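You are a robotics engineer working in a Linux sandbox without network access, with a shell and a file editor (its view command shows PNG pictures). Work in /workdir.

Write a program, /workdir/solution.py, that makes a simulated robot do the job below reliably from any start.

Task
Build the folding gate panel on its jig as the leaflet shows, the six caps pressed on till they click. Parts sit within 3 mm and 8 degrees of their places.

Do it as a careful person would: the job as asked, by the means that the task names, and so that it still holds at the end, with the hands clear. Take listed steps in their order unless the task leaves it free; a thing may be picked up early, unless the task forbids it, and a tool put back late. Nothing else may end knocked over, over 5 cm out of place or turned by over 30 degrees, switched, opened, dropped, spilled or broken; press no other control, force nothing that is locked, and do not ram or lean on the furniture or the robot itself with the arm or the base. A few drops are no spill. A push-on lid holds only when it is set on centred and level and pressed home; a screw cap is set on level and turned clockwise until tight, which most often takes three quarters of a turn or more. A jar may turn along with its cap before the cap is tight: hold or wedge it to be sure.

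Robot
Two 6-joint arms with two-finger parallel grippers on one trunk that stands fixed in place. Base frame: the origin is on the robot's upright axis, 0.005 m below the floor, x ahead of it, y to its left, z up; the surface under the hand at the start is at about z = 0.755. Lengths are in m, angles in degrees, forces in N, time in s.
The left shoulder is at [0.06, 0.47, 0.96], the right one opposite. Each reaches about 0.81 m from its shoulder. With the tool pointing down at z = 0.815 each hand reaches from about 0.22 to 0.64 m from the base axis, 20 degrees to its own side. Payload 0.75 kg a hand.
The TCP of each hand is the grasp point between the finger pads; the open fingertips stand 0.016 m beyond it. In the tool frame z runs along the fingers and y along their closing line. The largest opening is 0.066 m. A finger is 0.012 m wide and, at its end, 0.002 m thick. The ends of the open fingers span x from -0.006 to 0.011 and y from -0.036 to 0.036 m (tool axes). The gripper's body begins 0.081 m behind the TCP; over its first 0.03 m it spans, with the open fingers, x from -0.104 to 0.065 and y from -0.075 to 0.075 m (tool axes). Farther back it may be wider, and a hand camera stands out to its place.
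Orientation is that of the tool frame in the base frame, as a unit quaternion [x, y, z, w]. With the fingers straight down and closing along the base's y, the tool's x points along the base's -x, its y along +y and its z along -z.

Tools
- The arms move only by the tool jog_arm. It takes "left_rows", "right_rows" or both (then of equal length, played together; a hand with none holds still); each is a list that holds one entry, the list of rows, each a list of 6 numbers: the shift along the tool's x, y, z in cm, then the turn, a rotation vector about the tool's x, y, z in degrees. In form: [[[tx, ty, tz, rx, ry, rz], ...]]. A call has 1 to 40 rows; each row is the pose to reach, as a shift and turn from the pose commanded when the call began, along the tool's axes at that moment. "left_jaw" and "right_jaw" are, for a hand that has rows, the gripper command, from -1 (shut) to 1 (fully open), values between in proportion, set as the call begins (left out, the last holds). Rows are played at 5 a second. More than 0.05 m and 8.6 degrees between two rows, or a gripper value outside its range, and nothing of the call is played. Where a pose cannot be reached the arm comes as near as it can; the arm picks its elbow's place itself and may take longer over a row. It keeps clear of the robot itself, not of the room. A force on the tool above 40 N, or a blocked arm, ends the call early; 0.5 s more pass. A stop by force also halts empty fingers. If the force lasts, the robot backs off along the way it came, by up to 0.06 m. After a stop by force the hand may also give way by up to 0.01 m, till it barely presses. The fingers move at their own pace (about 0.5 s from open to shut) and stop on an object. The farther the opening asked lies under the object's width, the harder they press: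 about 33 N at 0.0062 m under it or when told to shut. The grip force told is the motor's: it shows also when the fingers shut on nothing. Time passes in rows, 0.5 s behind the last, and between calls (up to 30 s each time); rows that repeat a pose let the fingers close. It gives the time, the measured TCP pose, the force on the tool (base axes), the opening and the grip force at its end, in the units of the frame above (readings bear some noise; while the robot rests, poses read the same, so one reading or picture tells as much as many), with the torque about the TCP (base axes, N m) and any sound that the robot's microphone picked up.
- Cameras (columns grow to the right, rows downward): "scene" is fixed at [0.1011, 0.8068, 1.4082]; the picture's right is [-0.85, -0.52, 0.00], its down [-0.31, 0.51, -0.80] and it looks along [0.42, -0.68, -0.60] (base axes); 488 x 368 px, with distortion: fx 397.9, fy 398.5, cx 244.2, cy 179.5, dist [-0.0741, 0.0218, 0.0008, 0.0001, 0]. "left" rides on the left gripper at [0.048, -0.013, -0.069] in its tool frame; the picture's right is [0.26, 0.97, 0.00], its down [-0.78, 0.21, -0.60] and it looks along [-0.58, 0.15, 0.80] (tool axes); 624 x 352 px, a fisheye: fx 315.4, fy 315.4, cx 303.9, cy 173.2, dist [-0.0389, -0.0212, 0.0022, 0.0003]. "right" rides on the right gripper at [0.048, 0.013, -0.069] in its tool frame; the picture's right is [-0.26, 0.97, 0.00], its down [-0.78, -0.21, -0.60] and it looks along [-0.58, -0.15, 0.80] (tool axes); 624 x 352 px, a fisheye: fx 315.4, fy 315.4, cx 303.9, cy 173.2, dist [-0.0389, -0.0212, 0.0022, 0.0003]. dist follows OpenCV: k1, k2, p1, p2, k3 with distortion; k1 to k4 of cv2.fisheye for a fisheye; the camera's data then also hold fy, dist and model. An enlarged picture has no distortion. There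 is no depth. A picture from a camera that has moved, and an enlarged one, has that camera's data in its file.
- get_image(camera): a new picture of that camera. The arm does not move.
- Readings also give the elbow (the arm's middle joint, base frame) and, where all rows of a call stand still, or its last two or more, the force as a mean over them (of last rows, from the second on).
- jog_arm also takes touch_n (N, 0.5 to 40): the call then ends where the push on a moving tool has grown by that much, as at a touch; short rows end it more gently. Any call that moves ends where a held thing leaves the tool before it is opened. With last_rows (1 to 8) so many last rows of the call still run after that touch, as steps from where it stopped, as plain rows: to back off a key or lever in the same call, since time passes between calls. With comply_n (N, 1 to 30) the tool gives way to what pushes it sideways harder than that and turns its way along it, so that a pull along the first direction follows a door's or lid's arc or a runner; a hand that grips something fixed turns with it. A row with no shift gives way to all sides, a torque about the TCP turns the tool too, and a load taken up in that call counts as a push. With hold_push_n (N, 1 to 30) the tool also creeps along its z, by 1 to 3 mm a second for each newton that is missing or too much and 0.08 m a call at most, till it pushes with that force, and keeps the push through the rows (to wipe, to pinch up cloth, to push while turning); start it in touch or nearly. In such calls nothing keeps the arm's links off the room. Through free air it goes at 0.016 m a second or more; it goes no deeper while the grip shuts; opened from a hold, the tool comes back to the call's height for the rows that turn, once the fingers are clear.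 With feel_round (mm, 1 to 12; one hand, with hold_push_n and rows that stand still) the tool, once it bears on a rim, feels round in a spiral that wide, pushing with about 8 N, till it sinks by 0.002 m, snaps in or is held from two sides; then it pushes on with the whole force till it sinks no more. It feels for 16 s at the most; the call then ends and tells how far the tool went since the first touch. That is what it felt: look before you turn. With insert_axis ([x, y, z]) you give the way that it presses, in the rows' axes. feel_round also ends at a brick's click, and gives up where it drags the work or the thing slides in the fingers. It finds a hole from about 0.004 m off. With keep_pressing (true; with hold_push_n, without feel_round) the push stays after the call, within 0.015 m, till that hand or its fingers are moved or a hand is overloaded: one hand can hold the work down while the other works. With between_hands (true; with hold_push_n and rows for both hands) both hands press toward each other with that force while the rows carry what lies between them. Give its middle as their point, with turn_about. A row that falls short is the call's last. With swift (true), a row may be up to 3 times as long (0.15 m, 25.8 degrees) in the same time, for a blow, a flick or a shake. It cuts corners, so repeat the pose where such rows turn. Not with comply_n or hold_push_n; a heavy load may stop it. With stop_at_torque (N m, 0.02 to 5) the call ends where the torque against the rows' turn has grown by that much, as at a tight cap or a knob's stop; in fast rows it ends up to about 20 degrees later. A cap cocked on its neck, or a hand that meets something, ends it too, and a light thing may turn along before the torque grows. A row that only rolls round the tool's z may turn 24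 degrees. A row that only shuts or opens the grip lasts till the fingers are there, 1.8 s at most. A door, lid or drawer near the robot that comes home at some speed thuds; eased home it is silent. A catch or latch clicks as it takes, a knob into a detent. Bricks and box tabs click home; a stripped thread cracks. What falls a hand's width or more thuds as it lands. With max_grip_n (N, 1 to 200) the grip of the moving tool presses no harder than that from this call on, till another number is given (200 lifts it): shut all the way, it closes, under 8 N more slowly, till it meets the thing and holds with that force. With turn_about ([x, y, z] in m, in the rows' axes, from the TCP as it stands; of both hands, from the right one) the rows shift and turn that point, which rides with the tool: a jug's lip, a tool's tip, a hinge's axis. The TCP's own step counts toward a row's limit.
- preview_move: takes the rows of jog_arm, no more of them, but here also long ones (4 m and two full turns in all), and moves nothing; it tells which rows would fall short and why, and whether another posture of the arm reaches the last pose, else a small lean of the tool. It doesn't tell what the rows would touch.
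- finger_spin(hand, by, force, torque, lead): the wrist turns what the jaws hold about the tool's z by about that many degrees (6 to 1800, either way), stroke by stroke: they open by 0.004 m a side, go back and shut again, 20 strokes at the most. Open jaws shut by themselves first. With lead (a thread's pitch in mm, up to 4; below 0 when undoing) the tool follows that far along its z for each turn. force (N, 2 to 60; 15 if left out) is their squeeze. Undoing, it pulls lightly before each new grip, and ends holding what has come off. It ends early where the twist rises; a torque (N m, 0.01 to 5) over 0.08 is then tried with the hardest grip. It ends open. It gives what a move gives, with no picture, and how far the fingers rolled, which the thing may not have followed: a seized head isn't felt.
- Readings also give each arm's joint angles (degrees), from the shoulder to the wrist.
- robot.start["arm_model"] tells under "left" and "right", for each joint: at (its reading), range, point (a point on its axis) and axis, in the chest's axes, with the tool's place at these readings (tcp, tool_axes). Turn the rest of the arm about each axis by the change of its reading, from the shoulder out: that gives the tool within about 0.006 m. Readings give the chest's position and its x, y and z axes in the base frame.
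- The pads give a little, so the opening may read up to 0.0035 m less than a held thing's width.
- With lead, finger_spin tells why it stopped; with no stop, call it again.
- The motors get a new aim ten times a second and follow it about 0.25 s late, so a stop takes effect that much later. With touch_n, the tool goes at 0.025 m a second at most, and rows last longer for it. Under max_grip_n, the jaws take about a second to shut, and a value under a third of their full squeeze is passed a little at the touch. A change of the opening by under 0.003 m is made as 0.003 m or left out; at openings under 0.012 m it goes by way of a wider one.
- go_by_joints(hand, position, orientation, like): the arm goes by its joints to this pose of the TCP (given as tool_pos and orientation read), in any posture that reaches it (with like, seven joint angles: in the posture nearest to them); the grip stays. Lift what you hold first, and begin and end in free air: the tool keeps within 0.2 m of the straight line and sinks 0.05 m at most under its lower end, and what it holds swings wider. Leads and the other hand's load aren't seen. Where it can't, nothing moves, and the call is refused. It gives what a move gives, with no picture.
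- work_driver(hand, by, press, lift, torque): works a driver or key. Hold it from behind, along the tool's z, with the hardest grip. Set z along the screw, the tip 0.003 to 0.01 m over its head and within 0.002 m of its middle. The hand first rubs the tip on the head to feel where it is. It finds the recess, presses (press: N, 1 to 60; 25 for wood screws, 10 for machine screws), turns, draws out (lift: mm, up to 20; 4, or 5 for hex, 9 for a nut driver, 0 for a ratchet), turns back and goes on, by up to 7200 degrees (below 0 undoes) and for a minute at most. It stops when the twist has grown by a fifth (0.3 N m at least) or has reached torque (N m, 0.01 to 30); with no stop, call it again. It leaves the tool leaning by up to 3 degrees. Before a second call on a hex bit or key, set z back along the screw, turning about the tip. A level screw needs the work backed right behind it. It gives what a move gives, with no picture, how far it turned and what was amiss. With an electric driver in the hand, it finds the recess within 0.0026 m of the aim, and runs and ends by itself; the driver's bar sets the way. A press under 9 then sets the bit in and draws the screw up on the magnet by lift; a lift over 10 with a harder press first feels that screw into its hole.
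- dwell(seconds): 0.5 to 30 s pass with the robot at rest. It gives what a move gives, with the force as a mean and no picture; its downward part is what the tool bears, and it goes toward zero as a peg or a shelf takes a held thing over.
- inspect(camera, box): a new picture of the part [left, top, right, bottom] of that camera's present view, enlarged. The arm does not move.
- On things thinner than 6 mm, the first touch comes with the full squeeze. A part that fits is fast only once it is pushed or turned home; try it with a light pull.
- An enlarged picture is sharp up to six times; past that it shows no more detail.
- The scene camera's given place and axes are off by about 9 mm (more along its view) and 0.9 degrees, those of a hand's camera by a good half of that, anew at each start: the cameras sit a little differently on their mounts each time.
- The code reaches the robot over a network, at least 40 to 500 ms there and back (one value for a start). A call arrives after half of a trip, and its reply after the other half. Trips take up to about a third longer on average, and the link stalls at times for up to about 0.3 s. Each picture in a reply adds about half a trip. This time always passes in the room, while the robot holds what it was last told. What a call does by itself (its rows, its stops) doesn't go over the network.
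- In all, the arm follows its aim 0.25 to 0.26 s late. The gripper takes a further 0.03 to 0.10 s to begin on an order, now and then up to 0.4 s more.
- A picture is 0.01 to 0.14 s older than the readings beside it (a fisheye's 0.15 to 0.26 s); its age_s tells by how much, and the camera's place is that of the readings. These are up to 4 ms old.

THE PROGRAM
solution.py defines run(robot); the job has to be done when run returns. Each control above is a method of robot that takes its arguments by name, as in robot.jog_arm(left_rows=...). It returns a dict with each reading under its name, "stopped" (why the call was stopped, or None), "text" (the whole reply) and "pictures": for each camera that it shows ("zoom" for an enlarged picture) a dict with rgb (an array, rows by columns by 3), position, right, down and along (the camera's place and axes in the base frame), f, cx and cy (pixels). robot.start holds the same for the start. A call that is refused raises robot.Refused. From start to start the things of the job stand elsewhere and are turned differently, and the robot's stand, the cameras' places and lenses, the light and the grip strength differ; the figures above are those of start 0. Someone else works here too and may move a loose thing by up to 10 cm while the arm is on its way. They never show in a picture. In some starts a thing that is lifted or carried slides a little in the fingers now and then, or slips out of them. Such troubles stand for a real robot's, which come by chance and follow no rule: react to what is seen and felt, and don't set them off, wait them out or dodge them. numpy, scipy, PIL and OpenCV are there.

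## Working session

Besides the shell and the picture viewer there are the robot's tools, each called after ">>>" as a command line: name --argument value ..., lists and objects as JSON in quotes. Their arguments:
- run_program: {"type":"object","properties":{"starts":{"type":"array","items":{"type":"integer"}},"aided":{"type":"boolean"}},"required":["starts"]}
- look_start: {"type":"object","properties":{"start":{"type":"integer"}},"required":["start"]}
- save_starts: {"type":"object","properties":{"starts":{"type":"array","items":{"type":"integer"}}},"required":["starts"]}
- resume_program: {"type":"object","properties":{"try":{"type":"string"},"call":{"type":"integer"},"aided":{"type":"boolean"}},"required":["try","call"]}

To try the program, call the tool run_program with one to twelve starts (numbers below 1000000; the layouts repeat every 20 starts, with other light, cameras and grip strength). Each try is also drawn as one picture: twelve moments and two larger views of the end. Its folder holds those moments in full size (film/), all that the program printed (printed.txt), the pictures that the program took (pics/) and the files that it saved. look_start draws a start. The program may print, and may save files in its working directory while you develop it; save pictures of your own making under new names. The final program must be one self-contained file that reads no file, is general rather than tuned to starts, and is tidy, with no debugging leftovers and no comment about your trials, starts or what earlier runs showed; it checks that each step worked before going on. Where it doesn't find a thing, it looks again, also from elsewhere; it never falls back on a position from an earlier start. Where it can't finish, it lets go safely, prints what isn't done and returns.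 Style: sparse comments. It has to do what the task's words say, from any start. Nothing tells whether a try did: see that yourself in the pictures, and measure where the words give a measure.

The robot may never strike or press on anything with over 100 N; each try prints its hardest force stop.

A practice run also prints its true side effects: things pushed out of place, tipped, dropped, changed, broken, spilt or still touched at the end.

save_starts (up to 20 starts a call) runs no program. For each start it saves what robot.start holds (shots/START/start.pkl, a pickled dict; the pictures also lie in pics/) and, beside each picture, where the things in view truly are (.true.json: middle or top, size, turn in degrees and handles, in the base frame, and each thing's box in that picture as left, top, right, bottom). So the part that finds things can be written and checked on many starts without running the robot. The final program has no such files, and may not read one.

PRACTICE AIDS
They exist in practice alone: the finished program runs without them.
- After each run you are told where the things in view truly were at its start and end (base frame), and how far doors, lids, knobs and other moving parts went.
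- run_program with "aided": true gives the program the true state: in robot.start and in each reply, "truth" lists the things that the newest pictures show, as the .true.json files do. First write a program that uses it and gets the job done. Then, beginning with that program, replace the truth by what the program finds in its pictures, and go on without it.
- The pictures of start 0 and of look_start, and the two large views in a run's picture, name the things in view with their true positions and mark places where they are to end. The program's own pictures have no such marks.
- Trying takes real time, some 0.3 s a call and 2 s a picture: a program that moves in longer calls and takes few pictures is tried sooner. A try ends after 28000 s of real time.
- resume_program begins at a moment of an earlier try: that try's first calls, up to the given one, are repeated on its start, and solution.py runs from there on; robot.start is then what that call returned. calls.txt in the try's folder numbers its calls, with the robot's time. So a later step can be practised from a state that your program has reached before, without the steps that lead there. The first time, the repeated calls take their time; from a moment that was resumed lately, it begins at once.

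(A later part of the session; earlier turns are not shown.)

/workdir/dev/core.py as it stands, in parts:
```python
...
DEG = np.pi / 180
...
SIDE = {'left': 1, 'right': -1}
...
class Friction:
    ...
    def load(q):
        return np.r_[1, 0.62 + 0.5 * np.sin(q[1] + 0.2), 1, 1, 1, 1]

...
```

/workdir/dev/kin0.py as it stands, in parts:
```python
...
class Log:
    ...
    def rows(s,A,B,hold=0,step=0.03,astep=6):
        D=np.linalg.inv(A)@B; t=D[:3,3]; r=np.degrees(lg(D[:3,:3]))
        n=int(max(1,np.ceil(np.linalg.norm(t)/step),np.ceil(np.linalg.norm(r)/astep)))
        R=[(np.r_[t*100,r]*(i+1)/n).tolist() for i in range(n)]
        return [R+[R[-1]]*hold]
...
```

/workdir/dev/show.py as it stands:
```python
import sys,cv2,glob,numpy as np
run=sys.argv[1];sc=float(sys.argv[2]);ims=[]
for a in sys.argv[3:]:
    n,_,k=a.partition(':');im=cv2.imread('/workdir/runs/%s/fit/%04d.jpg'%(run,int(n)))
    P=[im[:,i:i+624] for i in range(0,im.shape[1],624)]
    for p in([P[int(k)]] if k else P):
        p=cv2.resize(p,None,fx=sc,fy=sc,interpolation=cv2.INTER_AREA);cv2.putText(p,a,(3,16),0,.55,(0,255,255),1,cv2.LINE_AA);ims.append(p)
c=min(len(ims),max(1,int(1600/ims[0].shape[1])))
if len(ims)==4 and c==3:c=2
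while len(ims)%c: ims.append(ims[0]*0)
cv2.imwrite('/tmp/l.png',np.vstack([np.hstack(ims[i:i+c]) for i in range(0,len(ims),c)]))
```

>>> run_program --starts '[0,1,2,3,4,5,6,8,10,12,15,17]' --aided true

```text
start 0: the program ran to its end; ended at 816 s after 493 calls; force stops 0; side effects: none; picture: runs/019_start0/film.png
truly, at the start (base frame, m): gate jig middle [0.495, 0.057, 0.766], turned 5.0 degrees; gate post middle [0.518, 0.382, 0.782], turned -62.0 degrees; gate post middle [0.495, 0.425, 0.782], turned -62.0 degrees; gate post middle [0.472, 0.467, 0.782], turned -62.0 degrees; riveted slat middle [0.558, -0.192, 0.781], turned -82.0 degrees; plain slat middle [0.553, -0.152, 0.778], turned -82.0 degrees; riveted slat middle [0.569, -0.273, 0.781], turned -82.0 degrees; plain slat middle [0.564, -0.233, 0.778], turned -82.0 degrees; brass spacer middle [0.467, 0.287, 0.777], turned -62.0 degrees; brass spacer middle [0.52, 0.315, 0.777], turned -62.0 degrees; brass spacer middle [0.573, 0.344, 0.777], turned -62.0 degrees; brass spacer middle [0.626, 0.372, 0.777], turned -62.0 degrees; press cap middle [0.463, -0.354, 0.773], turned 174.0 degrees; press cap middle [0.514, -0.337, 0.773], turned 8.0 degrees; press cap middle [0.548, -0.319, 0.773], turned 51.0 degrees; press cap middle [0.587, -0.315, 0.773], turned -26.0 degrees
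truly, at the end (base frame, m): gate jig middle [0.495, 0.057, 0.766], turned 5.0 degrees; gate post middle [0.62, 0.068, 0.785], turned -175.0 degrees; gate post middle [0.495, 0.057, 0.785], turned 5.0 degrees; gate post middle [0.37, 0.046, 0.785], turned 5.0 degrees; riveted slat middle [0.432, 0.051, 0.788], turned -31.0 degrees; plain slat middle [0.432, 0.052, 0.789], turned -138.0 degrees; riveted slat middle [0.557, 0.062, 0.788], turned -31.0 degrees; plain slat middle [0.564, -0.233, 0.778], turned -82.0 degrees; brass spacer middle [0.362, 0.131, 0.785], turned -83.0 degrees; brass spacer middle [0.628, -0.017, 0.785], turned -51.0 degrees; brass spacer middle [0.573, 0.344, 0.777], turned -62.0 degrees; brass spacer middle [0.626, 0.372, 0.777], turned -62.0 degrees; press cap middle [0.463, -0.354, 0.773], turned 174.0 degrees; press cap middle [0.514, -0.337, 0.773], turned 8.0 degrees; press cap middle [0.548, -0.319, 0.773], turned 51.0 degrees; press cap middle [0.587, -0.315, 0.773], turned -26.0 degrees
Trying again: the riveted slat slipped out.
Trying again: no arm can bring a plain slat to its place.
Trying again: no arm can bring a plain slat to its place.
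Trying again: no arm can bring a plain slat to its place.
Trying again: no arm can bring a plain slat to its place.
Trying again: no arm can bring a plain slat to its place.
Trying again: no arm can bring a plain slat to its place.
Trying again: no arm can bring a plain slat to its place.
Trying again: no arm can bring a plain slat to its place.
Trying again: no arm can bring a plain slat to its place.
Trying again: no arm can bring a plain slat to its place.
Giving up: a plain slat could not be fitted.
Not fitted: 1 x plain slat, 2 x spacer, 6 x cap
real 963 s cpu 36 s

start 1: the program ran to its end; ended at 205 s after 138 calls; force stops 0; side effects: none; picture: runs/019_start1/film.png
truly, at the start (base frame, m): gate jig middle [0.451, -0.649, 0.758], turned -146.0 degrees; gate post middle [0.732, -0.482, 0.774], turned -133.0 degrees; gate post middle [0.764, -0.447, 0.774], turned -133.0 degrees; gate post middle [0.797, -0.411, 0.774], turned -133.0 degrees; riveted slat middle [0.293, -0.852, 0.774], turned -137.0 degrees; plain slat middle [0.323, -0.824, 0.771], turned -137.0 degrees; riveted slat middle [0.232, -0.908, 0.774], turned -137.0 degrees; plain slat middle [0.262, -0.88, 0.771], turned -137.0 degrees; brass spacer middle [0.625, -0.465, 0.77], turned -133.0 degrees; brass spacer middle [0.669, -0.506, 0.77], turned -133.0 degrees; brass spacer middle [0.713, -0.546, 0.77], turned -133.0 degrees; brass spacer middle [0.757, -0.587, 0.77], turned -133.0 degrees; press cap middle [0.137, -0.809, 0.755], turned -103.0 degrees; press cap middle [0.109, -0.827, 0.755], turned -49.0 degrees; press cap middle [0.195, -0.918, 0.766], turned -177.0 degrees; press cap middle [0.206, -0.961, 0.766], turned -47.0 degrees
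truly, at the end (base frame, m): gate jig middle [0.451, -0.649, 0.758], turned -146.0 degrees; gate post middle [0.346, -0.718, 0.777], turned -146.0 degrees; gate post middle [0.555, -0.579, 0.777], turned -146.0 degrees; gate post middle [0.797, -0.411, 0.774], turned -133.0 degrees; riveted slat middle [0.293, -0.852, 0.774], turned -137.0 degrees; plain slat middle [0.323, -0.824, 0.771], turned -137.0 degrees; riveted slat middle [0.232, -0.908, 0.774], turned -137.0 degrees; plain slat middle [0.262, -0.88, 0.771], turned -137.0 degrees; brass spacer middle [0.625, -0.465, 0.77], turned -133.0 degrees; brass spacer middle [0.669, -0.506, 0.77], turned -133.0 degrees; brass spacer middle [0.713, -0.546, 0.77], turned -133.0 degrees; brass spacer middle [0.757, -0.587, 0.77], turned -133.0 degrees
Trying again: the post does not lie as it should.
Trying again: no arm can bring a post to its place.
Trying again: no arm can bring a post to its place.
Trying again: no arm can bring a post to its place.
Trying again: no arm can bring a post to its place.
Trying again: no arm can bring a post to its place.
Trying again: no arm can bring a post to its place.
Trying again: no arm can bring a post to its place.
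Trying again: no arm can bring a post to its place.
Trying again: no arm can bring a post to its place.
Trying again: no arm can bring a post to its place.
Giving up: a post could not be fitted.
Not fitted: 1 x post, 2 x riveted slat, 2 x plain slat, 4 x spacer, 6 x cap
real 241 s cpu 27 s

start 2: the program ran to its end; ended at 925 s after 673 calls; force stops 0; side effects: none; picture: runs/019_start2/film.png
truly, at the start (base frame, m): gate jig middle [0.493, -0.083, 0.763], turned 168.0 degrees; gate post middle [0.536, 0.216, 0.779], turned -97.0 degrees; gate post middle [0.542, 0.263, 0.779], turned -97.0 degrees; gate post middle [0.548, 0.311, 0.779], turned -97.0 degrees; riveted slat middle [0.464, -0.348, 0.779], turned -105.0 degrees; plain slat middle [0.475, -0.309, 0.776], turned -105.0 degrees; riveted slat middle [0.442, -0.427, 0.779], turned -105.0 degrees; plain slat middle [0.453, -0.388, 0.776], turned -105.0 degrees; brass spacer middle [0.44, 0.167, 0.775], turned -97.0 degrees; brass spacer middle [0.499, 0.16, 0.775], turned -97.0 degrees; brass spacer middle [0.559, 0.152, 0.775], turned -97.0 degrees; press cap middle [0.326, -0.453, 0.771], turned -15.0 degrees; press cap middle [0.367, -0.45, 0.771], turned -75.0 degrees; press cap middle [0.407, -0.475, 0.771], turned -15.0 degrees; press cap middle [0.448, -0.487, 0.771], turned -15.0 degrees; press cap middle [0.501, -0.483, 0.771], turned 126.0 degrees
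truly, at the end (base frame, m): gate jig middle [0.493, -0.083, 0.763], turned 168.0 degrees; gate post middle [0.615, -0.109, 0.782], turned 167.0 degrees; gate post middle [0.371, -0.056, 0.782], turned 168.0 degrees; gate post middle [0.493, -0.083, 0.782], turned 168.0 degrees; riveted slat middle [0.431, -0.069, 0.786], turned 131.0 degrees; plain slat middle [0.431, -0.069, 0.787], turned -156.0 degrees; riveted slat middle [0.554, -0.096, 0.786], turned 131.0 degrees; plain slat middle [0.554, -0.096, 0.787], turned -156.0 degrees; brass spacer middle [0.596, -0.192, 0.783], turned -118.0 degrees; brass spacer middle [0.634, -0.026, 0.787], turned -103.0 degrees; brass spacer middle [0.491, 0.029, 0.769], turned -105.0 degrees; press cap middle [0.326, -0.453, 0.771], turned -15.0 degrees; press cap middle [0.367, -0.45, 0.771], turned -75.0 degrees; press cap middle [0.407, -0.475, 0.771], turned -15.0 degrees; press cap middle [0.448, -0.487, 0.771], turned -15.0 degrees; press cap middle [0.501, -0.483, 0.771], turned 126.0 degrees
Trying again: the spacer does not lie as it should.
Trying again: no arm can bring a spacer to its place.
Trying again: no arm can bring a spacer to its place.
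Trying again: no arm can bring a spacer to its place.
Trying again: no arm can bring a spacer to its place.
Trying again: no arm can bring a spacer to its place.
Trying again: no arm can bring a spacer to its place.
Trying again: no arm can bring a spacer to its place.
Trying again: no arm can bring a spacer to its place.
Trying again: no arm can bring a spacer to its place.
Trying again: no arm can bring a spacer to its place.
Giving up: a spacer could not be fitted.
Not fitted: 1 x spacer, 6 x cap
real 1434 s cpu 47 s

start 3: the program ran to its end; ended at 1754 s after 1311 calls; force stops 5, the hardest at 40 N; side effects: none; picture: runs/019_start3/film.png
truly, at the start (base frame, m): gate jig middle [0.533, 0.007, 0.753], turned -84.0 degrees; gate post middle [0.475, 0.312, 0.769], turned -102.0 degrees; gate post middle [0.485, 0.359, 0.769], turned -102.0 degrees; gate post middle [0.495, 0.406, 0.769], turned -102.0 degrees; riveted slat middle [0.538, -0.243, 0.768], turned -84.0 degrees; plain slat middle [0.534, -0.202, 0.765], turned -84.0 degrees; riveted slat middle [0.546, -0.324, 0.768], turned -84.0 degrees; plain slat middle [0.542, -0.284, 0.765], turned -84.0 degrees; brass spacer middle [0.375, 0.271, 0.764], turned -102.0 degrees; brass spacer middle [0.434, 0.259, 0.764], turned -102.0 degrees; brass spacer middle [0.493, 0.247, 0.764], turned -102.0 degrees; brass spacer middle [0.551, 0.235, 0.764], turned -102.0 degrees; press cap middle [0.408, -0.349, 0.749], turned -27.0 degrees; press cap middle [0.437, -0.385, 0.76], turned 80.0 degrees; press cap middle [0.543, -0.357, 0.76], turned 113.0 degrees; press cap middle [0.578, -0.361, 0.76], turned -170.0 degrees
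truly, at the end (base frame, m): gate jig middle [0.533, 0.007, 0.753], turned -84.0 degrees; gate post middle [0.534, 0.008, 0.772], turned -84.0 degrees; gate post middle [0.521, 0.131, 0.772], turned 96.0 degrees; gate post middle [0.545, -0.117, 0.772], turned -84.0 degrees; riveted slat middle [0.528, 0.069, 0.775], turned 60.0 degrees; plain slat middle [0.527, 0.07, 0.776], turned -48.0 degrees; riveted slat middle [0.54, -0.055, 0.775], turned 59.0 degrees; plain slat middle [0.539, -0.055, 0.776], turned -48.0 degrees; brass spacer middle [0.63, -0.109, 0.776], turned 155.0 degrees; brass spacer middle [0.461, -0.126, 0.772], turned -47.0 degrees; brass spacer middle [0.606, 0.14, 0.772], turned -52.0 degrees; brass spacer middle [0.436, 0.123, 0.776], turned -116.0 degrees; press cap middle [0.437, 0.123, 0.785], turned -88.0 degrees; press cap middle [0.63, -0.109, 0.785], turned 159.0 degrees; press cap middle [0.461, -0.126, 0.785], turned 151.0 degrees; press cap middle [0.618, 0.016, 0.785], turned -89.0 degrees
Trying again: the riveted slat is not where it should be.
Trying again: the riveted slat slipped out.
Trying again: the riveted slat slipped out.
Trying again: the riveted slat does not lie as it should.
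Trying again: the riveted slat does not lie as it should.
Trying again: stopped in row 4 (right hand): the force on the tool passed its limit at 40 N (the readings are from after the stop).
Trying again: the cap is not to be made out in the fingers.
Trying again: stopped in row 4 (right hand): the force on the tool passed its limit at 40 N (the readings are from after the stop).
Trying again: stopped in row 4 (right hand): the force on the tool passed its limit at 40 N (the readings are from after the stop).
Trying again: stopped in row 4 (right hand): the force on the tool passed its limit at 40 N (the readings are from after the stop).
Trying again: stopped in row 2 (right hand): the force on the tool passed its limit at 40 N (the readings are from after the stop).
Trying again: the cap is not to be made out in the fingers.
The panel is built and all six caps have clicked.
real 2704 s cpu 82 s

start 4: the program ran to its end; ended at 1361 s after 884 calls; force stops 0; side effects: none; picture: runs/019_start4/film.png
truly, at the start (base frame, m): gate jig middle [0.495, -0.225, 0.753], turned -179.0 degrees; gate post middle [0.583, 0.076, 0.769], turned -117.0 degrees; gate post middle [0.605, 0.119, 0.769], turned -117.0 degrees; gate post middle [0.626, 0.162, 0.769], turned -117.0 degrees; riveted slat middle [0.474, -0.459, 0.769], turned -99.0 degrees; plain slat middle [0.48, -0.418, 0.766], turned -99.0 degrees; riveted slat middle [0.461, -0.54, 0.769], turned -99.0 degrees; plain slat middle [0.468, -0.499, 0.766], turned -99.0 degrees; brass spacer middle [0.476, 0.063, 0.765], turned -117.0 degrees; brass spacer middle [0.529, 0.036, 0.765], turned -117.0 degrees; brass spacer middle [0.583, 0.009, 0.765], turned -117.0 degrees; brass spacer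 middle [0.637, -0.018, 0.765], turned -117.0 degrees; press cap middle [0.353, -0.589, 0.761], turned 45.0 degrees; press cap middle [0.39, -0.585, 0.761], turned -9.0 degrees; press cap middle [0.426, -0.608, 0.761], turned -53.0 degrees; press cap middle [0.556, -0.611, 0.761], turned -9.0 degrees
truly, at the end (base frame, m): gate jig middle [0.495, -0.225, 0.753], turned -179.0 degrees; gate post middle [0.621, -0.223, 0.772], turned -179.0 degrees; gate post middle [0.371, -0.226, 0.772], turned -179.0 degrees; gate post middle [0.496, -0.225, 0.772], turned -179.0 degrees; riveted slat middle [0.558, -0.224, 0.776], turned 144.0 degrees; plain slat middle [0.558, -0.224, 0.777], turned 37.0 degrees; riveted slat middle [0.433, -0.225, 0.78], turned -143.0 degrees; plain slat middle [0.433, -0.225, 0.773], turned -36.0 degrees; brass spacer middle [0.622, -0.308, 0.773], turned -132.0 degrees; brass spacer middle [0.37, -0.141, 0.773], turned -128.0 degrees; brass spacer middle [0.62, -0.138, 0.777], turned -134.0 degrees; brass spacer middle [0.372, -0.311, 0.777], turned 82.0 degrees; press cap middle [0.62, -0.138, 0.786], turned -171.0 degrees; press cap middle [0.622, -0.308, 0.786], turned 70.0 degrees; press cap middle [0.372, -0.311, 0.786], turned -68.0 degrees; press cap middle [0.495, -0.14, 0.786], turned 39.0 degrees
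Trying again: the spacer does not lie as it should.
Trying again: the cap is not to be made out in the fingers.
The panel is built and all six caps have clicked.
real 2015 s cpu 57 s

start 5: the program ran to its end; ended at 1355 s after 998 calls; force stops 0; side effects: none; picture: runs/019_start5/film.png
truly, at the start (base frame, m): gate jig middle [0.436, 0.0, 0.768], turned -20.0 degrees; gate post middle [0.438, 0.298, 0.784], turned -87.0 degrees; gate post middle [0.435, 0.346, 0.784], turned -87.0 degrees; gate post middle [0.433, 0.394, 0.784], turned -87.0 degrees; riveted slat middle [0.447, -0.249, 0.784], turned -88.0 degrees; plain slat middle [0.445, -0.208, 0.781], turned -88.0 degrees; riveted slat middle [0.45, -0.331, 0.784], turned -88.0 degrees; plain slat middle [0.449, -0.29, 0.781], turned -88.0 degrees; brass spacer middle [0.352, 0.233, 0.78], turned -87.0 degrees; brass spacer middle [0.412, 0.236, 0.78], turned -87.0 degrees; brass spacer middle [0.472, 0.24, 0.78], turned -87.0 degrees; brass spacer middle [0.532, 0.243, 0.78], turned -87.0 degrees; press cap middle [0.358, -0.403, 0.776], turned 63.0 degrees; press cap middle [0.389, -0.389, 0.776], turned 2.0 degrees; press cap middle [0.313, -0.383, 0.765], turned 138.0 degrees; press cap middle [0.473, -0.386, 0.776], turned 2.0 degrees
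truly, at the end (base frame, m): gate jig middle [0.436, 0.0, 0.768], turned -20.0 degrees; gate post middle [0.436, 0.0, 0.787], turned -20.0 degrees; gate post middle [0.318, 0.042, 0.787], turned -20.0 degrees; gate post middle [0.553, -0.042, 0.787], turned -20.0 degrees; riveted slat middle [0.378, 0.021, 0.791], turned 124.0 degrees; plain slat middle [0.378, 0.021, 0.792], turned -164.0 degrees; riveted slat middle [0.495, -0.021, 0.795], turned -164.0 degrees; plain slat middle [0.494, -0.021, 0.788], turned 124.0 degrees; brass spacer middle [0.348, 0.122, 0.788], turned -86.0 degrees; brass spacer middle [0.524, -0.122, 0.788], turned -110.0 degrees; brass spacer middle [0.29, -0.038, 0.792], turned -138.0 degrees; press cap middle [0.289, -0.038, 0.801], turned 61.0 degrees; press cap middle [0.582, 0.038, 0.801], turned -48.0 degrees; press cap middle [0.347, 0.122, 0.801], turned 28.0 degrees; press cap middle [0.524, -0.122, 0.801], turned 3.0 degrees; press cap middle [0.465, 0.08, 0.801], turned -138.0 degrees
Trying again: the post does not lie as it should.
Trying again: the post does not go on.
The panel is built and all six caps have clicked.
real 2185 s cpu 63 s

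start 6: the program ran to its end; ended at 1743 s after 1022 calls; force stops 0; side effects: none; picture: runs/019_start6/film.png
truly, at the start (base frame, m): gate jig middle [0.523, 0.059, 0.767], turned -80.0 degrees; gate post middle [0.485, 0.393, 0.783], turned -105.0 degrees; gate post middle [0.498, 0.439, 0.783], turned -105.0 degrees; gate post middle [0.51, 0.486, 0.783], turned -105.0 degrees; riveted slat middle [0.547, -0.175, 0.782], turned -83.0 degrees; plain slat middle [0.542, -0.135, 0.779], turned -83.0 degrees; riveted slat middle [0.557, -0.257, 0.782], turned -83.0 degrees; plain slat middle [0.552, -0.216, 0.779], turned -83.0 degrees; brass spacer middle [0.383, 0.358, 0.778], turned -105.0 degrees; brass spacer middle [0.441, 0.342, 0.778], turned -105.0 degrees; brass spacer middle [0.499, 0.327, 0.778], turned -105.0 degrees; brass spacer middle [0.557, 0.312, 0.778], turned -105.0 degrees; press cap middle [0.46, -0.325, 0.774], turned 7.0 degrees; press cap middle [0.502, -0.32, 0.774], turned 7.0 degrees; press cap middle [0.543, -0.315, 0.774], turned 7.0 degrees; press cap middle [0.585, -0.31, 0.774], turned 7.0 degrees
truly, at the end (base frame, m): gate jig middle [0.523, 0.059, 0.767], turned -80.0 degrees; gate post middle [0.545, -0.064, 0.786], turned 100.0 degrees; gate post middle [0.523, 0.058, 0.786], turned 100.0 degrees; gate post middle [0.502, 0.182, 0.786], turned 100.0 degrees; riveted slat middle [0.534, -0.003, 0.789], turned 64.0 degrees; plain slat middle [0.512, 0.12, 0.79], turned 136.0 degrees; riveted slat middle [0.513, 0.12, 0.789], turned 64.0 degrees; plain slat middle [0.534, -0.002, 0.79], turned -44.0 degrees; brass spacer middle [0.461, -0.078, 0.786], turned -68.0 degrees; brass spacer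 middle [0.585, 0.196, 0.786], turned -82.0 degrees; brass spacer middle [0.418, 0.167, 0.79], turned -135.0 degrees; brass spacer middle [0.628, -0.05, 0.79], turned -157.0 degrees; press cap middle [0.628, -0.05, 0.799], turned 66.0 degrees; press cap middle [0.461, -0.078, 0.799], turned 46.0 degrees; press cap middle [0.607, 0.073, 0.799], turned 87.0 degrees; press cap middle [0.439, 0.044, 0.799], turned 17.0 degrees
Trying again: the plain slat is not where it should be.
Trying again: the plain slat cannot be set down as it is held.
The panel is built and all six caps have clicked.
real 2868 s cpu 67 s

start 8: the program ran to its end; ended at 1169 s after 896 calls; force stops 0; side effects: none; picture: runs/019_start8/film.png
truly, at the start (base frame, m): gate jig middle [0.412, 0.003, 0.762], turned -87.0 degrees; gate post middle [0.34, 0.319, 0.778], turned -89.0 degrees; gate post middle [0.339, 0.367, 0.778], turned -89.0 degrees; gate post middle [0.339, 0.415, 0.778], turned -89.0 degrees; riveted slat middle [0.405, -0.247, 0.778], turned -87.0 degrees; plain slat middle [0.403, -0.206, 0.775], turned -87.0 degrees; riveted slat middle [0.409, -0.328, 0.778], turned -87.0 degrees; plain slat middle [0.407, -0.287, 0.775], turned -87.0 degrees; brass spacer middle [0.251, 0.257, 0.774], turned -89.0 degrees; brass spacer middle [0.311, 0.258, 0.774], turned -89.0 degrees; brass spacer middle [0.371, 0.259, 0.774], turned -89.0 degrees; brass spacer middle [0.431, 0.26, 0.774], turned -89.0 degrees; press cap middle [0.315, -0.364, 0.77], turned -164.0 degrees; press cap middle [0.349, -0.388, 0.77], turned 3.0 degrees; press cap middle [0.275, -0.401, 0.76], turned -88.0 degrees; press cap middle [0.426, -0.371, 0.77], turned -125.0 degrees
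truly, at the end (base frame, m): gate jig middle [0.412, 0.003, 0.762], turned -87.0 degrees; gate post middle [0.413, 0.004, 0.781], turned 93.0 degrees; gate post middle [0.419, -0.121, 0.781], turned 93.0 degrees; gate post middle [0.406, 0.129, 0.781], turned 93.0 degrees; riveted slat middle [0.416, -0.058, 0.795], turned 129.0 degrees; plain slat middle [0.415, 0.004, 0.792], turned -154.0 degrees; riveted slat middle [0.416, -0.058, 0.785], turned 57.0 degrees; plain slat middle [0.41, 0.067, 0.782], turned -123.0 degrees; brass spacer middle [0.492, 0.133, 0.782], turned -47.0 degrees; brass spacer middle [0.311, 0.258, 0.774], turned -89.0 degrees; brass spacer middle [0.371, 0.259, 0.774], turned -89.0 degrees; press cap middle [0.315, -0.364, 0.77], turned -164.0 degrees; press cap middle [0.349, -0.388, 0.77], turned 3.0 degrees; press cap middle [0.275, -0.401, 0.76], turned -88.0 degrees; press cap middle [0.426, -0.371, 0.77], turned -125.0 degrees; press cap middle [0.467, -0.365, 0.77], turned 24.0 degrees
Trying again: the post slipped out.
Trying again: the plain slat does not lie as it should.
Trying again: the plain slat does not lie as it should.
Trying again: the plain slat does not lie as it should.
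Trying again: the plain slat does not lie as it should.
Trying again: the plain slat does not lie as it should.
Trying again: the plain slat does not lie as it should.
Trying again: the plain slat does not lie as it should.
Trying again: the plain slat slipped out.
Trying again: the plain slat does not go on.
Trying again: the plain slat is not where it should be.
Giving up: a plain slat could not be fitted.
Not fitted: 2 x plain slat, 2 x spacer, 6 x cap
real 1685 s cpu 61 s

start 10: the program ran to its end; ended at 1449 s after 1031 calls; force stops 0; side effects: none; picture: runs/019_start10/film.png
truly, at the start (base frame, m): gate jig middle [0.44, 0.024, 0.753], turned -86.0 degrees; gate post middle [0.413, 0.343, 0.769], turned -105.0 degrees; gate post middle [0.426, 0.389, 0.769], turned -105.0 degrees; gate post middle [0.438, 0.435, 0.769], turned -105.0 degrees; riveted slat middle [0.438, -0.225, 0.768], turned -86.0 degrees; plain slat middle [0.435, -0.185, 0.765], turned -86.0 degrees; riveted slat middle [0.444, -0.307, 0.768], turned -86.0 degrees; plain slat middle [0.441, -0.266, 0.765], turned -86.0 degrees; brass spacer middle [0.311, 0.308, 0.764], turned -105.0 degrees; brass spacer middle [0.369, 0.292, 0.764], turned -105.0 degrees; brass spacer middle [0.427, 0.277, 0.764], turned -105.0 degrees; brass spacer middle [0.485, 0.261, 0.764], turned -105.0 degrees; press cap middle [0.305, -0.3, 0.749], turned 97.0 degrees; press cap middle [0.385, -0.368, 0.76], turned 4.0 degrees; press cap middle [0.502, -0.378, 0.76], turned -147.0 degrees; press cap middle [0.435, -0.367, 0.76], turned 32.0 degrees
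truly, at the end (base frame, m): gate jig middle [0.44, 0.024, 0.753], turned -86.0 degrees; gate post middle [0.449, -0.1, 0.772], turned -86.0 degrees; gate post middle [0.44, 0.025, 0.772], turned 94.0 degrees; gate post middle [0.43, 0.15, 0.772], turned 94.0 degrees; riveted slat middle [0.445, -0.037, 0.785], turned 131.0 degrees; plain slat middle [0.435, -0.185, 0.765], turned -86.0 degrees; riveted slat middle [0.445, -0.037, 0.775], turned 58.0 degrees; plain slat middle [0.436, 0.087, 0.772], turned 58.0 degrees; brass spacer middle [0.311, 0.308, 0.764], turned -105.0 degrees; brass spacer middle [0.369, 0.293, 0.764], turned -105.0 degrees; brass spacer middle [0.365, -0.106, 0.772], turned -94.0 degrees; brass spacer middle [0.515, 0.155, 0.772], turned -93.0 degrees; press cap middle [0.305, -0.3, 0.749], turned 97.0 degrees; press cap middle [0.385, -0.368, 0.76], turned 4.0 degrees; press cap middle [0.502, -0.378, 0.76], turned -147.0 degrees; press cap middle [0.435, -0.367, 0.76], turned 32.0 degrees
Trying again: the post slipped out.
Trying again: the post does not go on.
Trying again: the plain slat does not lie as it should.
Trying again: the plain slat does not lie as it should.
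Trying again: the plain slat does not lie as it should.
Trying again: the plain slat does not lie as it should.
Trying again: the plain slat does not lie as it should.
Trying again: the plain slat does not lie as it should.
Trying again: the plain slat does not lie as it should.
Trying again: the plain slat does not lie as it should.
Trying again: the plain slat does not lie as it should.
Trying again: the plain slat does not lie as it should.
Giving up: a plain slat could not be fitted.
Not fitted: 2 x plain slat, 2 x spacer, 6 x cap
real 1906 s cpu 66 s

start 12: the program ran to its end; ended at 920 s after 701 calls; force stops 0; side effects: gt cap4 is still touched; picture: runs/019_start12/film.png
truly, at the start (base frame, m): gate jig middle [0.469, -0.076, 0.768], turned -3.0 degrees; gate post middle [0.491, 0.199, 0.784], turned -91.0 degrees; gate post middle [0.491, 0.247, 0.784], turned -91.0 degrees; gate post middle [0.492, 0.295, 0.784], turned -91.0 degrees; riveted slat middle [0.48, -0.309, 0.784], turned -95.0 degrees; plain slat middle [0.484, -0.268, 0.781], turned -95.0 degrees; riveted slat middle [0.473, -0.391, 0.784], turned -95.0 degrees; plain slat middle [0.476, -0.35, 0.781], turned -95.0 degrees; brass spacer middle [0.4, 0.14, 0.78], turned -91.0 degrees; brass spacer middle [0.46, 0.139, 0.78], turned -91.0 degrees; brass spacer middle [0.52, 0.138, 0.78], turned -91.0 degrees; brass spacer middle [0.58, 0.137, 0.78], turned -91.0 degrees; press cap middle [0.356, -0.458, 0.776], turned -112.0 degrees; press cap middle [0.417, -0.424, 0.776], turned -81.0 degrees; press cap middle [0.448, -0.464, 0.776], turned -68.0 degrees; press cap middle [0.469, -0.418, 0.776], turned -4.0 degrees
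truly, at the end (base frame, m): gate jig middle [0.469, -0.076, 0.768], turned -3.0 degrees; gate post middle [0.594, -0.084, 0.787], turned 177.0 degrees; gate post middle [0.469, -0.076, 0.787], turned 177.0 degrees; gate post middle [0.344, -0.069, 0.787], turned -3.0 degrees; riveted slat middle [0.531, -0.08, 0.791], turned 140.0 degrees; plain slat middle [0.406, -0.073, 0.792], turned -147.0 degrees; riveted slat middle [0.407, -0.072, 0.791], turned -39.0 degrees; plain slat middle [0.531, -0.08, 0.792], turned -147.0 degrees; brass spacer middle [0.589, -0.168, 0.788], turned -137.0 degrees; brass spacer middle [0.339, -0.154, 0.792], turned -101.0 degrees; brass spacer middle [0.349, 0.016, 0.788], turned -128.0 degrees; brass spacer middle [0.599, 0.001, 0.792], turned -81.0 degrees; press cap middle [0.589, -0.169, 0.801], turned 19.0 degrees; press cap middle [0.599, 0.001, 0.801], turned -120.0 degrees; press cap middle [0.448, -0.464, 0.776], turned -68.0 degrees; press cap middle [0.469, -0.418, 0.776], turned -4.0 degrees
Trying again: the cap is not to be made out in the fingers.
Trying again: the cap is not to be made out in the fingers.
Trying again: the cap is not to be made out in the fingers.
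Trying again: the cap cannot be set down as it is held.
Trying again: the cap cannot be set down as it is held.
Trying again: the cap cannot be set down as it is held.
Trying again: the cap cannot be set down as it is held.
Trying again: the cap cannot be set down as it is held.
Trying again: the cap cannot be set down as it is held.
Trying again: the cap cannot be set down as it is held.
Giving up: a cap could not be fitted.
While withdrawing: the cap cannot be set down as it is held.
Not fitted: 4 x cap
real 1340 s cpu 45 s

start 15: the program ran to its end; ended at 161 s after 68 calls; force stops 0; side effects: none; picture: runs/019_start15/film.png
truly, at the start (base frame, m): gate jig middle [0.516, -0.039, 0.753], turned 14.0 degrees; gate post middle [0.573, 0.286, 0.769], turned -77.0 degrees; gate post middle [0.562, 0.333, 0.769], turned -77.0 degrees; gate post middle [0.551, 0.38, 0.769], turned -77.0 degrees; riveted slat middle [0.527, -0.273, 0.768], turned -89.0 degrees; plain slat middle [0.526, -0.232, 0.765], turned -89.0 degrees; riveted slat middle [0.528, -0.355, 0.768], turned -89.0 degrees; plain slat middle [0.527, -0.314, 0.765], turned -89.0 degrees; brass spacer middle [0.499, 0.207, 0.764], turned -77.0 degrees; brass spacer middle [0.557, 0.221, 0.764], turned -77.0 degrees; brass spacer middle [0.616, 0.235, 0.764], turned -77.0 degrees; brass spacer middle [0.674, 0.248, 0.764], turned -77.0 degrees; press cap middle [0.389, -0.282, 0.749], turned 64.0 degrees; press cap middle [0.465, -0.388, 0.76], turned 4.0 degrees; press cap middle [0.5, -0.429, 0.76], turned 123.0 degrees; press cap middle [0.55, -0.41, 0.76], turned 1.0 degrees
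truly, at the end (base frame, m): gate jig middle [0.516, -0.039, 0.753], turned 14.0 degrees; gate post middle [0.395, -0.07, 0.772], turned -166.0 degrees; gate post middle [0.562, 0.333, 0.769], turned -77.0 degrees; gate post middle [0.551, 0.38, 0.769], turned -77.0 degrees; riveted slat middle [0.527, -0.273, 0.768], turned -89.0 degrees; plain slat middle [0.526, -0.232, 0.765], turned -89.0 degrees; riveted slat middle [0.528, -0.355, 0.768], turned -89.0 degrees; plain slat middle [0.527, -0.314, 0.765], turned -89.0 degrees; brass spacer middle [0.499, 0.207, 0.764], turned -77.0 degrees; brass spacer middle [0.557, 0.221, 0.764], turned -77.0 degrees; brass spacer middle [0.616, 0.235, 0.764], turned -77.0 degrees; brass spacer middle [0.674, 0.248, 0.764], turned -77.0 degrees; press cap middle [0.389, -0.282, 0.749], turned 64.0 degrees; press cap middle [0.465, -0.388, 0.76], turned 4.0 degrees; press cap middle [0.5, -0.429, 0.76], turned 123.0 degrees; press cap middle [0.55, -0.41, 0.76], turned 1.0 degrees
Trying again: no arm can bring a post to its place.
Trying again: no arm can bring a post to its place.
Trying again: no arm can bring a post to its place.
Trying again: no arm can bring a post to its place.
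Trying again: no arm can bring a post to its place.
Trying again: no arm can bring a post to its place.
Trying again: no arm can bring a post to its place.
Trying again: no arm can bring a post to its place.
Trying again: no arm can bring a post to its place.
Trying again: no arm can bring a post to its place.
Giving up: a post could not be fitted.
Not fitted: 2 x post, 2 x riveted slat, 2 x plain slat, 4 x spacer, 6 x cap
real 165 s cpu 21 s

start 17: the program ran to its end; ended at 1809 s after 1083 calls; force stops 0; side effects: none; picture: runs/019_start17/film.png
truly, at the start (base frame, m): gate jig middle [0.428, -0.027, 0.758], turned -93.0 degrees; gate post middle [0.436, 0.26, 0.774], turned -81.0 degrees; gate post middle [0.429, 0.307, 0.774], turned -81.0 degrees; gate post middle [0.422, 0.355, 0.774], turned -81.0 degrees; riveted slat middle [0.396, -0.275, 0.773], turned -93.0 degrees; plain slat middle [0.398, -0.234, 0.77], turned -93.0 degrees; riveted slat middle [0.393, -0.357, 0.773], turned -93.0 degrees; plain slat middle [0.395, -0.316, 0.77], turned -93.0 degrees; brass spacer middle [0.356, 0.187, 0.769], turned -81.0 degrees; brass spacer middle [0.415, 0.196, 0.769], turned -81.0 degrees; brass spacer middle [0.475, 0.205, 0.769], turned -81.0 degrees; brass spacer middle [0.534, 0.214, 0.769], turned -81.0 degrees; press cap middle [0.311, -0.385, 0.765], turned -16.0 degrees; press cap middle [0.339, -0.427, 0.765], turned 98.0 degrees; press cap middle [0.459, -0.437, 0.765], turned -162.0 degrees; press cap middle [0.256, -0.404, 0.755], turned 86.0 degrees
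truly, at the end (base frame, m): gate jig middle [0.428, -0.027, 0.758], turned -93.0 degrees; gate post middle [0.428, -0.027, 0.777], turned 88.0 degrees; gate post middle [0.434, 0.097, 0.777], turned 87.0 degrees; gate post middle [0.422, -0.152, 0.777], turned 87.0 degrees; riveted slat middle [0.43, 0.035, 0.78], turned -129.0 degrees; plain slat middle [0.43, 0.034, 0.781], turned 124.0 degrees; riveted slat middle [0.425, -0.09, 0.78], turned -129.0 degrees; plain slat middle [0.425, -0.09, 0.781], turned 124.0 degrees; brass spacer middle [0.337, -0.148, 0.777], turned -35.0 degrees; brass spacer middle [0.507, -0.156, 0.781], turned 13.0 degrees; brass spacer middle [0.349, 0.101, 0.781], turned -111.0 degrees; press cap middle [0.343, -0.024, 0.79], turned -77.0 degrees; press cap middle [0.337, -0.148, 0.79], turned 77.0 degrees; press cap middle [0.518, 0.093, 0.79], turned -113.0 degrees; press cap middle [0.437, 0.133, 0.755], turned 75.0 degrees; press cap middle [0.507, -0.156, 0.79], turned -46.0 degrees
Trying again: the cap is not to be made out in the fingers.
Trying again: the cap is not to be made out in the fingers.
Trying again: the cap is not to be made out in the fingers.
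Trying again: the cap is not to be made out in the fingers.
Trying again: the cap does not lie as it should.
Trying again: the cap is not where it should be.
Trying again: the cap is not where it should be.
Trying again: the cap is not where it should be.
Trying again: the cap is not where it should be.
Trying again: the cap is not where it should be.
Trying again: the cap is not where it should be.
Giving up: a cap could not be fitted.
Not fitted: 1 x cap
real 2877 s cpu 77 s
```

```bash
cd /workdir
for s in 3 4 5 6 12 17; do echo "== $s"; grep -B1 -A1 "SOUND\|STOPPED" runs/019_start$s/dev.txt | grep "PRESS\|SOUND\|STOPPED" | cut -c1-75 | awk '{printf "%s%s",$0,(/SOUND|STOPPED/?"":"")" | "} NR%3==0{print ""}' | sed 's/  */ /g; s/\[[0-9]* [0-9]*s\]//2g' | head -12; echo; done
```

```text
== 3
[471 632s] STOPPED stopped in row 6 (right hand): the held thing left the t |  STOPPED stopped in row 8 (right hand): the held thing left the t |  PRESS [ 0.23 0.13 -0.26] [0.92, 1.32, 9.64] | 
[898 1182s] SOUND heard snap |  PRESS [-0.06 -0.29 -1.54] [3.57, 3.1, 14.06] |  STOPPED stopped in row 4 (right hand): the force on the tool pa | 
[961 1270s] PRESS [-1.01 -0.72 -0.58] [1.18, 0.73, 17.27] |  SOUND heard snap |  PRESS [-1.1 -1.66 -1.13] [0.61, -0.15, 22.02] | 
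[1039 1376s] PRESS [-0.16 -1.07 -1.46] [-5.28, 3.66, 13.92] |  SOUND heard snap |  PRESS [ 0.22 -0.46 -1.96] [2.13, -2.18, 19.37] | 
[1094 1453s] PRESS [ 1.09 1.15 -0.91] [1.1, 1.11, 13.43] |  SOUND heard snap |  PRESS [ 0.26 0.13 -1.74] [-6.52, -8.25, 16.97] | 
[1171 1557s] PRESS [ 0.88 -0.44 -0.97] [3.53, -3.29, 20.71] |  SOUND heard snap |  PRESS [ 0.49 0.04 -2.15] [4.67, -3.58, 23.35] | 
[1183 1581s] STOPPED stopped in row 4 (right hand): the force on the tool p |  STOPPED stopped in row 4 (right hand): the force on the tool p |  STOPPED stopped in row 4 (right hand): the force on the tool p | 
[1226 1634s] STOPPED stopped in row 2 (right hand): the force on the tool p |  PRESS [-0.82 -0.77 -1.34] [2.47, -4.52, 20.98] |  SOUND heard snap | 
[1308 1746s] PRESS [-0.31 0.09 -1.63] [-1.9, 1.38, 25.68] | 
== 4
[612 959s] PRESS [ 1. 0.16 -0.57] [-10.38, -6.66, 8.98] |  SOUND heard snap |  PRESS [ 0.92 0.15 -1.67] [1.89, 1.25, 14.44] | 
[658 1027s] PRESS [ 1.03 1.25 -1.58] [3.41, 1.58, 20.07] |  SOUND heard snap |  PRESS [ 1.09 0.62 -2.24] [8.26, 3.8, 24.76] | 
[741 1146s] PRESS [ 0.57 -0.39 -1.07] [-5.56, -3.9, 15.57] |  SOUND heard snap |  PRESS [ 0.5 -0.29 -2.08] [6.71, 3.04, 20.98] | 
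[791 1220s] PRESS [ 1.04 -0.4 -1.8 ] [-2.8, -0.55, 21.97] |  SOUND heard snap |  PRESS [ 0.9 -0.05 -2.32] [-1.09, -0.63, 26.86] | 
[834 1287s] PRESS [ 1.01 0.62 -1.47] [-3.87, -2.91, 18.86] |  SOUND heard snap |  PRESS [ 0.6 0.2 -2.15] [4.34, 4.92, 24.16] | 
[880 1352s] PRESS [-0.5 0.21 -1.11] [-0.95, -0.18, 17.12] |  SOUND heard snap |  PRESS [-0.86 0.42 -2.15] [-4.46, -3.51, 20.14] | 

== 5
[755 1013s] PRESS [-0.08 0.38 -0.91] [-0.69, -0.24, 17.13] |  SOUND heard snap |  PRESS [-0.41 0.63 -1.77] [9.82, -7.87, 20.89] | 
[804 1082s] PRESS [ 1.37 -0.37 -1.55] [5.43, 2.54, 15.74] |  SOUND heard snap |  PRESS [ 0.38 -0.06 -1.65] [-5.95, -3.45, 19.64] | 
[850 1148s] PRESS [ 0.28 0.4 -0.91] [-5.6, -8.74, 12.69] |  SOUND heard snap |  PRESS [ 0.08 0.22 -1.85] [-5.48, -7.32, 17.08] | 
[896 1209s] PRESS [ 0.18 0.75 -1.58] [-2.81, -5.42, 24.75] |  SOUND heard snap |  PRESS [-0.29 0.09 -1.96] [-0.12, -0.62, 32.02] | 
[940 1269s] PRESS [ 0.58 0.79 -0.58] [0.63, 0.11, 9.68] |  SOUND heard snap |  PRESS [ 0.47 0.59 -1.55] [2.17, 3.39, 14.17] | 
[994 1345s] PRESS [ 1.4 -0.2 -1.06] [4.44, 5.21, 18.63] |  SOUND heard snap |  PRESS [ 0.94 -0.12 -1.53] [2.9, 4.04, 21.54] | 

== 6
[720 1243s] PRESS [-1.37 -1.54 -1.73] [-5.88, -5.27, 30.98] |  SOUND heard snap |  PRESS [-1.16 -1.61 -2.08] [5.68, 4.21, 34.36] | 
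[764 1312s] PRESS [ 0.32 1.28 -1.71] [3.54, 5.18, 24.21] |  SOUND heard snap |  PRESS [ 0.5 0.19 -2.61] [7.21, 8.78, 29.19] | 
[837 1432s] PRESS [ 0.67 -0.5 -1.25] [-3.44, 1.9, 15.11] |  SOUND heard snap |  PRESS [ 0.55 0.01 -2.03] [-5.94, 3.4, 19.2] | 
[897 1530s] PRESS [ 1.57 0.64 -1.66] [4.01, 4.86, 21.65] |  SOUND heard snap |  PRESS [ 0.87 0.03 -1.94] [-2.08, -1.99, 25.35] | 
[970 1647s] PRESS [ 0.72 -0.48 -0.37] [-11.91, 4.91, 10.19] |  SOUND heard snap |  PRESS [ 0.64 -0.3 -1.52] [1.28, -0.34, 15.91] | 
[1018 1733s] PRESS [ 1.1 0.27 -1.02] [-4.67, 5.01, 14.07] |  SOUND heard snap |  PRESS [ 0.49 0.26 -1.81] [0.4, 1.03, 18.44] | 

== 12
[627 816s] PRESS [ 0.62 0.17 -1.3 ] [-7.61, -5.96, 13.78] |  SOUND heard snap |  PRESS [-0.23 -0.19 -2.22] [0.73, 0.78, 17.32] | 
[676 883s] PRESS [-1.37 -0.17 -1.51] [11.37, 7.33, 19.46] |  SOUND heard snap |  PRESS [-1.67 -0.49 -1.79] [0.19, -0.4, 21.08] | 

== 17
[635 1089s] PRESS [ 1.07 -0.74 -1.49] [1.2, 0.34, 21.37] |  SOUND heard snap |  PRESS [ 0.61 -0.4 -1.98] [0.78, 0.06, 25.98] | 
[689 1172s] PRESS [ 1.01 0.58 -1.32] [0.48, 1.05, 24.01] |  SOUND heard snap |  PRESS [ 0.53 0.04 -1.61] [-4.37, -5.03, 28.95] | 
[767 1301s] PRESS [ 0.74 0.5 -0.46] [-1.31, -0.57, 10.91] |  SOUND heard snap |  PRESS [ 0.68 -0.26 -1.65] [-1.91, -1.13, 14.44] | 
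[821 1385s] PRESS [ 0.37 -1.08 -1.3 ] [-3.22, -4.14, 28.78] |  SOUND heard snap |  PRESS [ 0. -0.27 -1.52] [3.29, 4.14, 32.93] | 
[882 1486s] PRESS [-0.53 -0.73 -1.56] [0.7, -1.68, 19.29] |  SOUND heard snap |  PRESS [-0.06 0.06 -1.97] [-1.77, 1.28, 21.7] | 
```

```bash
cd /workdir && cat > dev/lg.sh <<'E'
#!/bin/bash
# lg RUN from to [all]
awk -v a=$2 -v b=$3 '{n=substr($1,2)+0; if(n>=a&&n<=b)print}' /workdir/runs/$1/dev.txt | { if [ -z "$4" ]; then grep -v " look "; else cat; fi; } | sed 's/  */ /g; s/\[ /[/g; s/ \]/]/g; s/^\[\([0-9]*\) [0-9]*s\]/\1/' | cut -c1-${W:-130}
E
chmod +x dev/lg.sh; dev/lg.sh 019_start3 898 925; echo; dev/lg.sh 019_start3 1172 1262
```

```text
898 SOUND heard snap
898 PRESS [-0.06 -0.29 -1.54] [3.57, 3.1, 14.06]
900 PLAN cap right tilt 27 off 0 cost 0.0 
910 STOPPED stopped in row 4 (right hand): the force on the tool passed its limit at 40 N (the readings are from after the stop); 
911 TROUBLE stopped in row 4 (right hand): the force on the tool passed its limit at 40 N (the readings are from after the stop)
914 PLAN cap right tilt 27 off 0 cost 0.0 

1172 SOUND heard snap
1172 PRESS [0.49 0.04 -2.15] [4.67, -3.58, 23.35]
1174 PLAN cap right tilt 40 off 0 cost 1.5 
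1183 STOPPED stopped in row 4 (right hand): the force on the tool passed its limit at 40 N (the readings are from after the stop);
1184 TROUBLE stopped in row 4 (right hand): the force on the tool passed its limit at 40 N (the readings are from after the stop)
1187 PLAN cap right tilt 40 off 0 cost 2.5 
1197 STOPPED stopped in row 4 (right hand): the force on the tool passed its limit at 40 N (the readings are from after the stop);
1198 TROUBLE stopped in row 4 (right hand): the force on the tool passed its limit at 40 N (the readings are from after the stop)
1201 PLAN cap right tilt 40 off 0 cost 3.5 
1210 STOPPED stopped in row 4 (right hand): the force on the tool passed its limit at 40 N (the readings are from after the stop);
1211 TROUBLE stopped in row 4 (right hand): the force on the tool passed its limit at 40 N (the readings are from after the stop)
1214 PLAN cap right tilt 40 off 0 cost 4.5 
1226 STOPPED stopped in row 2 (right hand): the force on the tool passed its limit at 40 N (the readings are from after the stop);
1227 TROUBLE stopped in row 2 (right hand): the force on the tool passed its limit at 40 N (the readings are from after the stop)
1230 PLAN cap right tilt 40 off 0 cost 5.5 
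1244 TAKE miss [0.96 -2.47 -2.06] push -0.51
1248 load match 1.00/101 w 15 slip [0. 0. -0. 0. -0. 0.]
1248 load match 1.00/102 w 15 slip [0. 0. -0. 0. -0. 0.]
1248 TROUBLE the cap is not to be made out in the fingers
1253 load match 0.98/102 w 15 slip [1.03 -0.62 0.92 -0.74 0.08 0.]
1253 guides
1256 load match 0.59/101 w 15 slip [0.07 0.04 -0. 0.07 -0.01 0.]
1256 load match 0.64/101 w 15 slip [0.12 0.18 0.23 1.63 -0.11 0.]
1256 SETTLED [-0.09 -1.43 -0.91] play 0.39
1257 DOWN -0.5 [1.1 -0.49 2.12] push 2.74
1262 PUT 0.88/120 [-1.06 -0.95 0.]
1262 PLAN cap left tilt 35 off 0 cost 7.2 
```

```bash
cd /workdir && cat > dev/calls.py <<'E'
import sys; sys.path.insert(0,'/workdir/dev')
from replay import *
def qof(r,h):
    j,s=r[h+'_joint angles'],-SIDE[h]; return np.array([s*j[0],j[1],j[3]-90,s*j[4],j[5],s*j[6]])*DEG
if __name__=='__main__':
    np.set_printoptions(precision=1)
    L,E=DEV.load(sys.argv[1])
    for a in sys.argv[2:]:
        a,_,b=a.partition('-')
        for c in range(int(a),int(b or a)+1):
            n,k,r=L[c]
            if n=='jog_arm':
                h='left' if 'left_rows' in k else 'right'; rows=np.array(k[h+'_rows'][0])
                print(c,h[0],len(rows),'to',rows[-1,:3]*10,'q',qof(r,h)/DEG,'p',np.multiply(r[h+'_tool_pos'],1000).round(),'F',np.array(r.get(h+'_mean force',r[h+'_wrist_force'])).round(),'w',round(1000*r[h+'_gripper_width']),[x[1] for x in E if x[0]==c-1 and x[1] in('glide','nudge')],*[str(v)[:70] for kk,v in r.items() if 'reach' in kk])
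E
python dev/calls.py 019_start3 905-910 1180-1183 1222-1226 | sed 's/  */ /g'; dev/lg.sh 019_start3 1244 1253 all
```

```text
905 r 9 to [-24.3 9.8 43.4] q [ 3.8 29.9 20.8 35.1 53.6 50.5] p [ 418. -354. 783.] F [-8. -1. 4.] w 28 []
908 r 4 to [-0.4 -8.8 1.7] q [ 3.7 29.9 22. 35.6 52.6 49.4] p [ 413. -355. 779.] F [ 6. 1. -1.] w 28 ['nudge']
909 r 7 to [-8.3 4.4 13. ] q [ 3.6 31.4 21. 35.4 52.5 48.1] p [ 416. -356. 772.] F [-15. -4. 19.] w 27 []
910 r 4 to [-3.8 -0.6 7.9] q [ 3.4 31.6 20.9 35.9 52.7 46.8] p [ 416. -356. 772.] F [-20. -7. 34.] w 28 ['nudge']
1182 r 7 to [-10.8 -0.7 10.7] q [-3.8 32.2 29. 59.9 51.2 38.3] p [ 415. -358. 772.] F [-13. -2. 19.] w 26 []
1183 r 4 to [-6.3 3.4 3.9] q [-3.9 32.7 28.4 60. 51.9 37.1] p [ 416. -358. 772.] F [-21. -3. 34.] w 27 ['nudge']
1222 r 5 to [ 7.7 -0.9 -9.4] q [-3.4 30.7 28.6 57.5 52. 43. ] p [ 414. -358. 781.] F [ 4. 0. -8.] w 28 ['nudge']
1223 r 7 to [-19.1 -6.8 19.5] q [-3.6 32.9 28.9 59.7 50.7 39.4] p [ 413. -359. 766.] F [-2. -2. 13.] w 27 []
1224 r 4 to [-0.9 8.4 -0.4] q [-3.8 33.4 28.2 59. 51.7 39.8] p [ 414. -359. 766.] F [-17. -3. 21.] w 26 ['nudge']
1225 r 3 to [-1.7 1.7 2. ] q [-3.9 33.6 27.9 58.8 52. 39.8] p [ 414. -359. 766.] F [-23. -4. 28.] w 25 ['nudge']
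1226 r 3 to [-1.8 1. 2.1] q [-4. 33.6 27.8 58.6 52.4 39.6] p [ 414. -359. 767.] F [ 0. -2. 3.] w 27 ['nudge']
1244 TAKE miss [0.96 -2.47 -2.06] push -0.51
1248 look r reach 6 match 31/132 cam [0.22 0.1 0.25 -0.04 0.04 0.02]
1248 look r reach 6 match 42/133 cam [-3.32 1.01 1.19 -0.09 -0.07 -0.14]
1248 load match 1.00/101 w 15 slip [0. 0. -0. 0. -0. 0.]
1248 look r reach 24 match 31/132 cam [0.22 0.1 0.25 -0.04 0.04 0.02]
1248 look r reach 24 match 41/131 cam [-3.27 0.94 1.23 -0.09 -0.09 -0.16]
1248 load match 1.00/102 w 15 slip [0. 0. -0. 0. -0. 0.]
1248 TROUBLE the cap is not to be made out in the fingers
1253 look r reach 4 match 1004/1196 cam [-1.29 -0.42 -1.42 0.08 -0.1 0.21]
1253 load match 0.98/102 w 15 slip [1.03 -0.62 0.92 -0.74 0.08 0.]
1253 guides
```

```bash
cd /workdir && python dev/show.py 019_start3 0.6 904 1248
```

```text
(no output)
```

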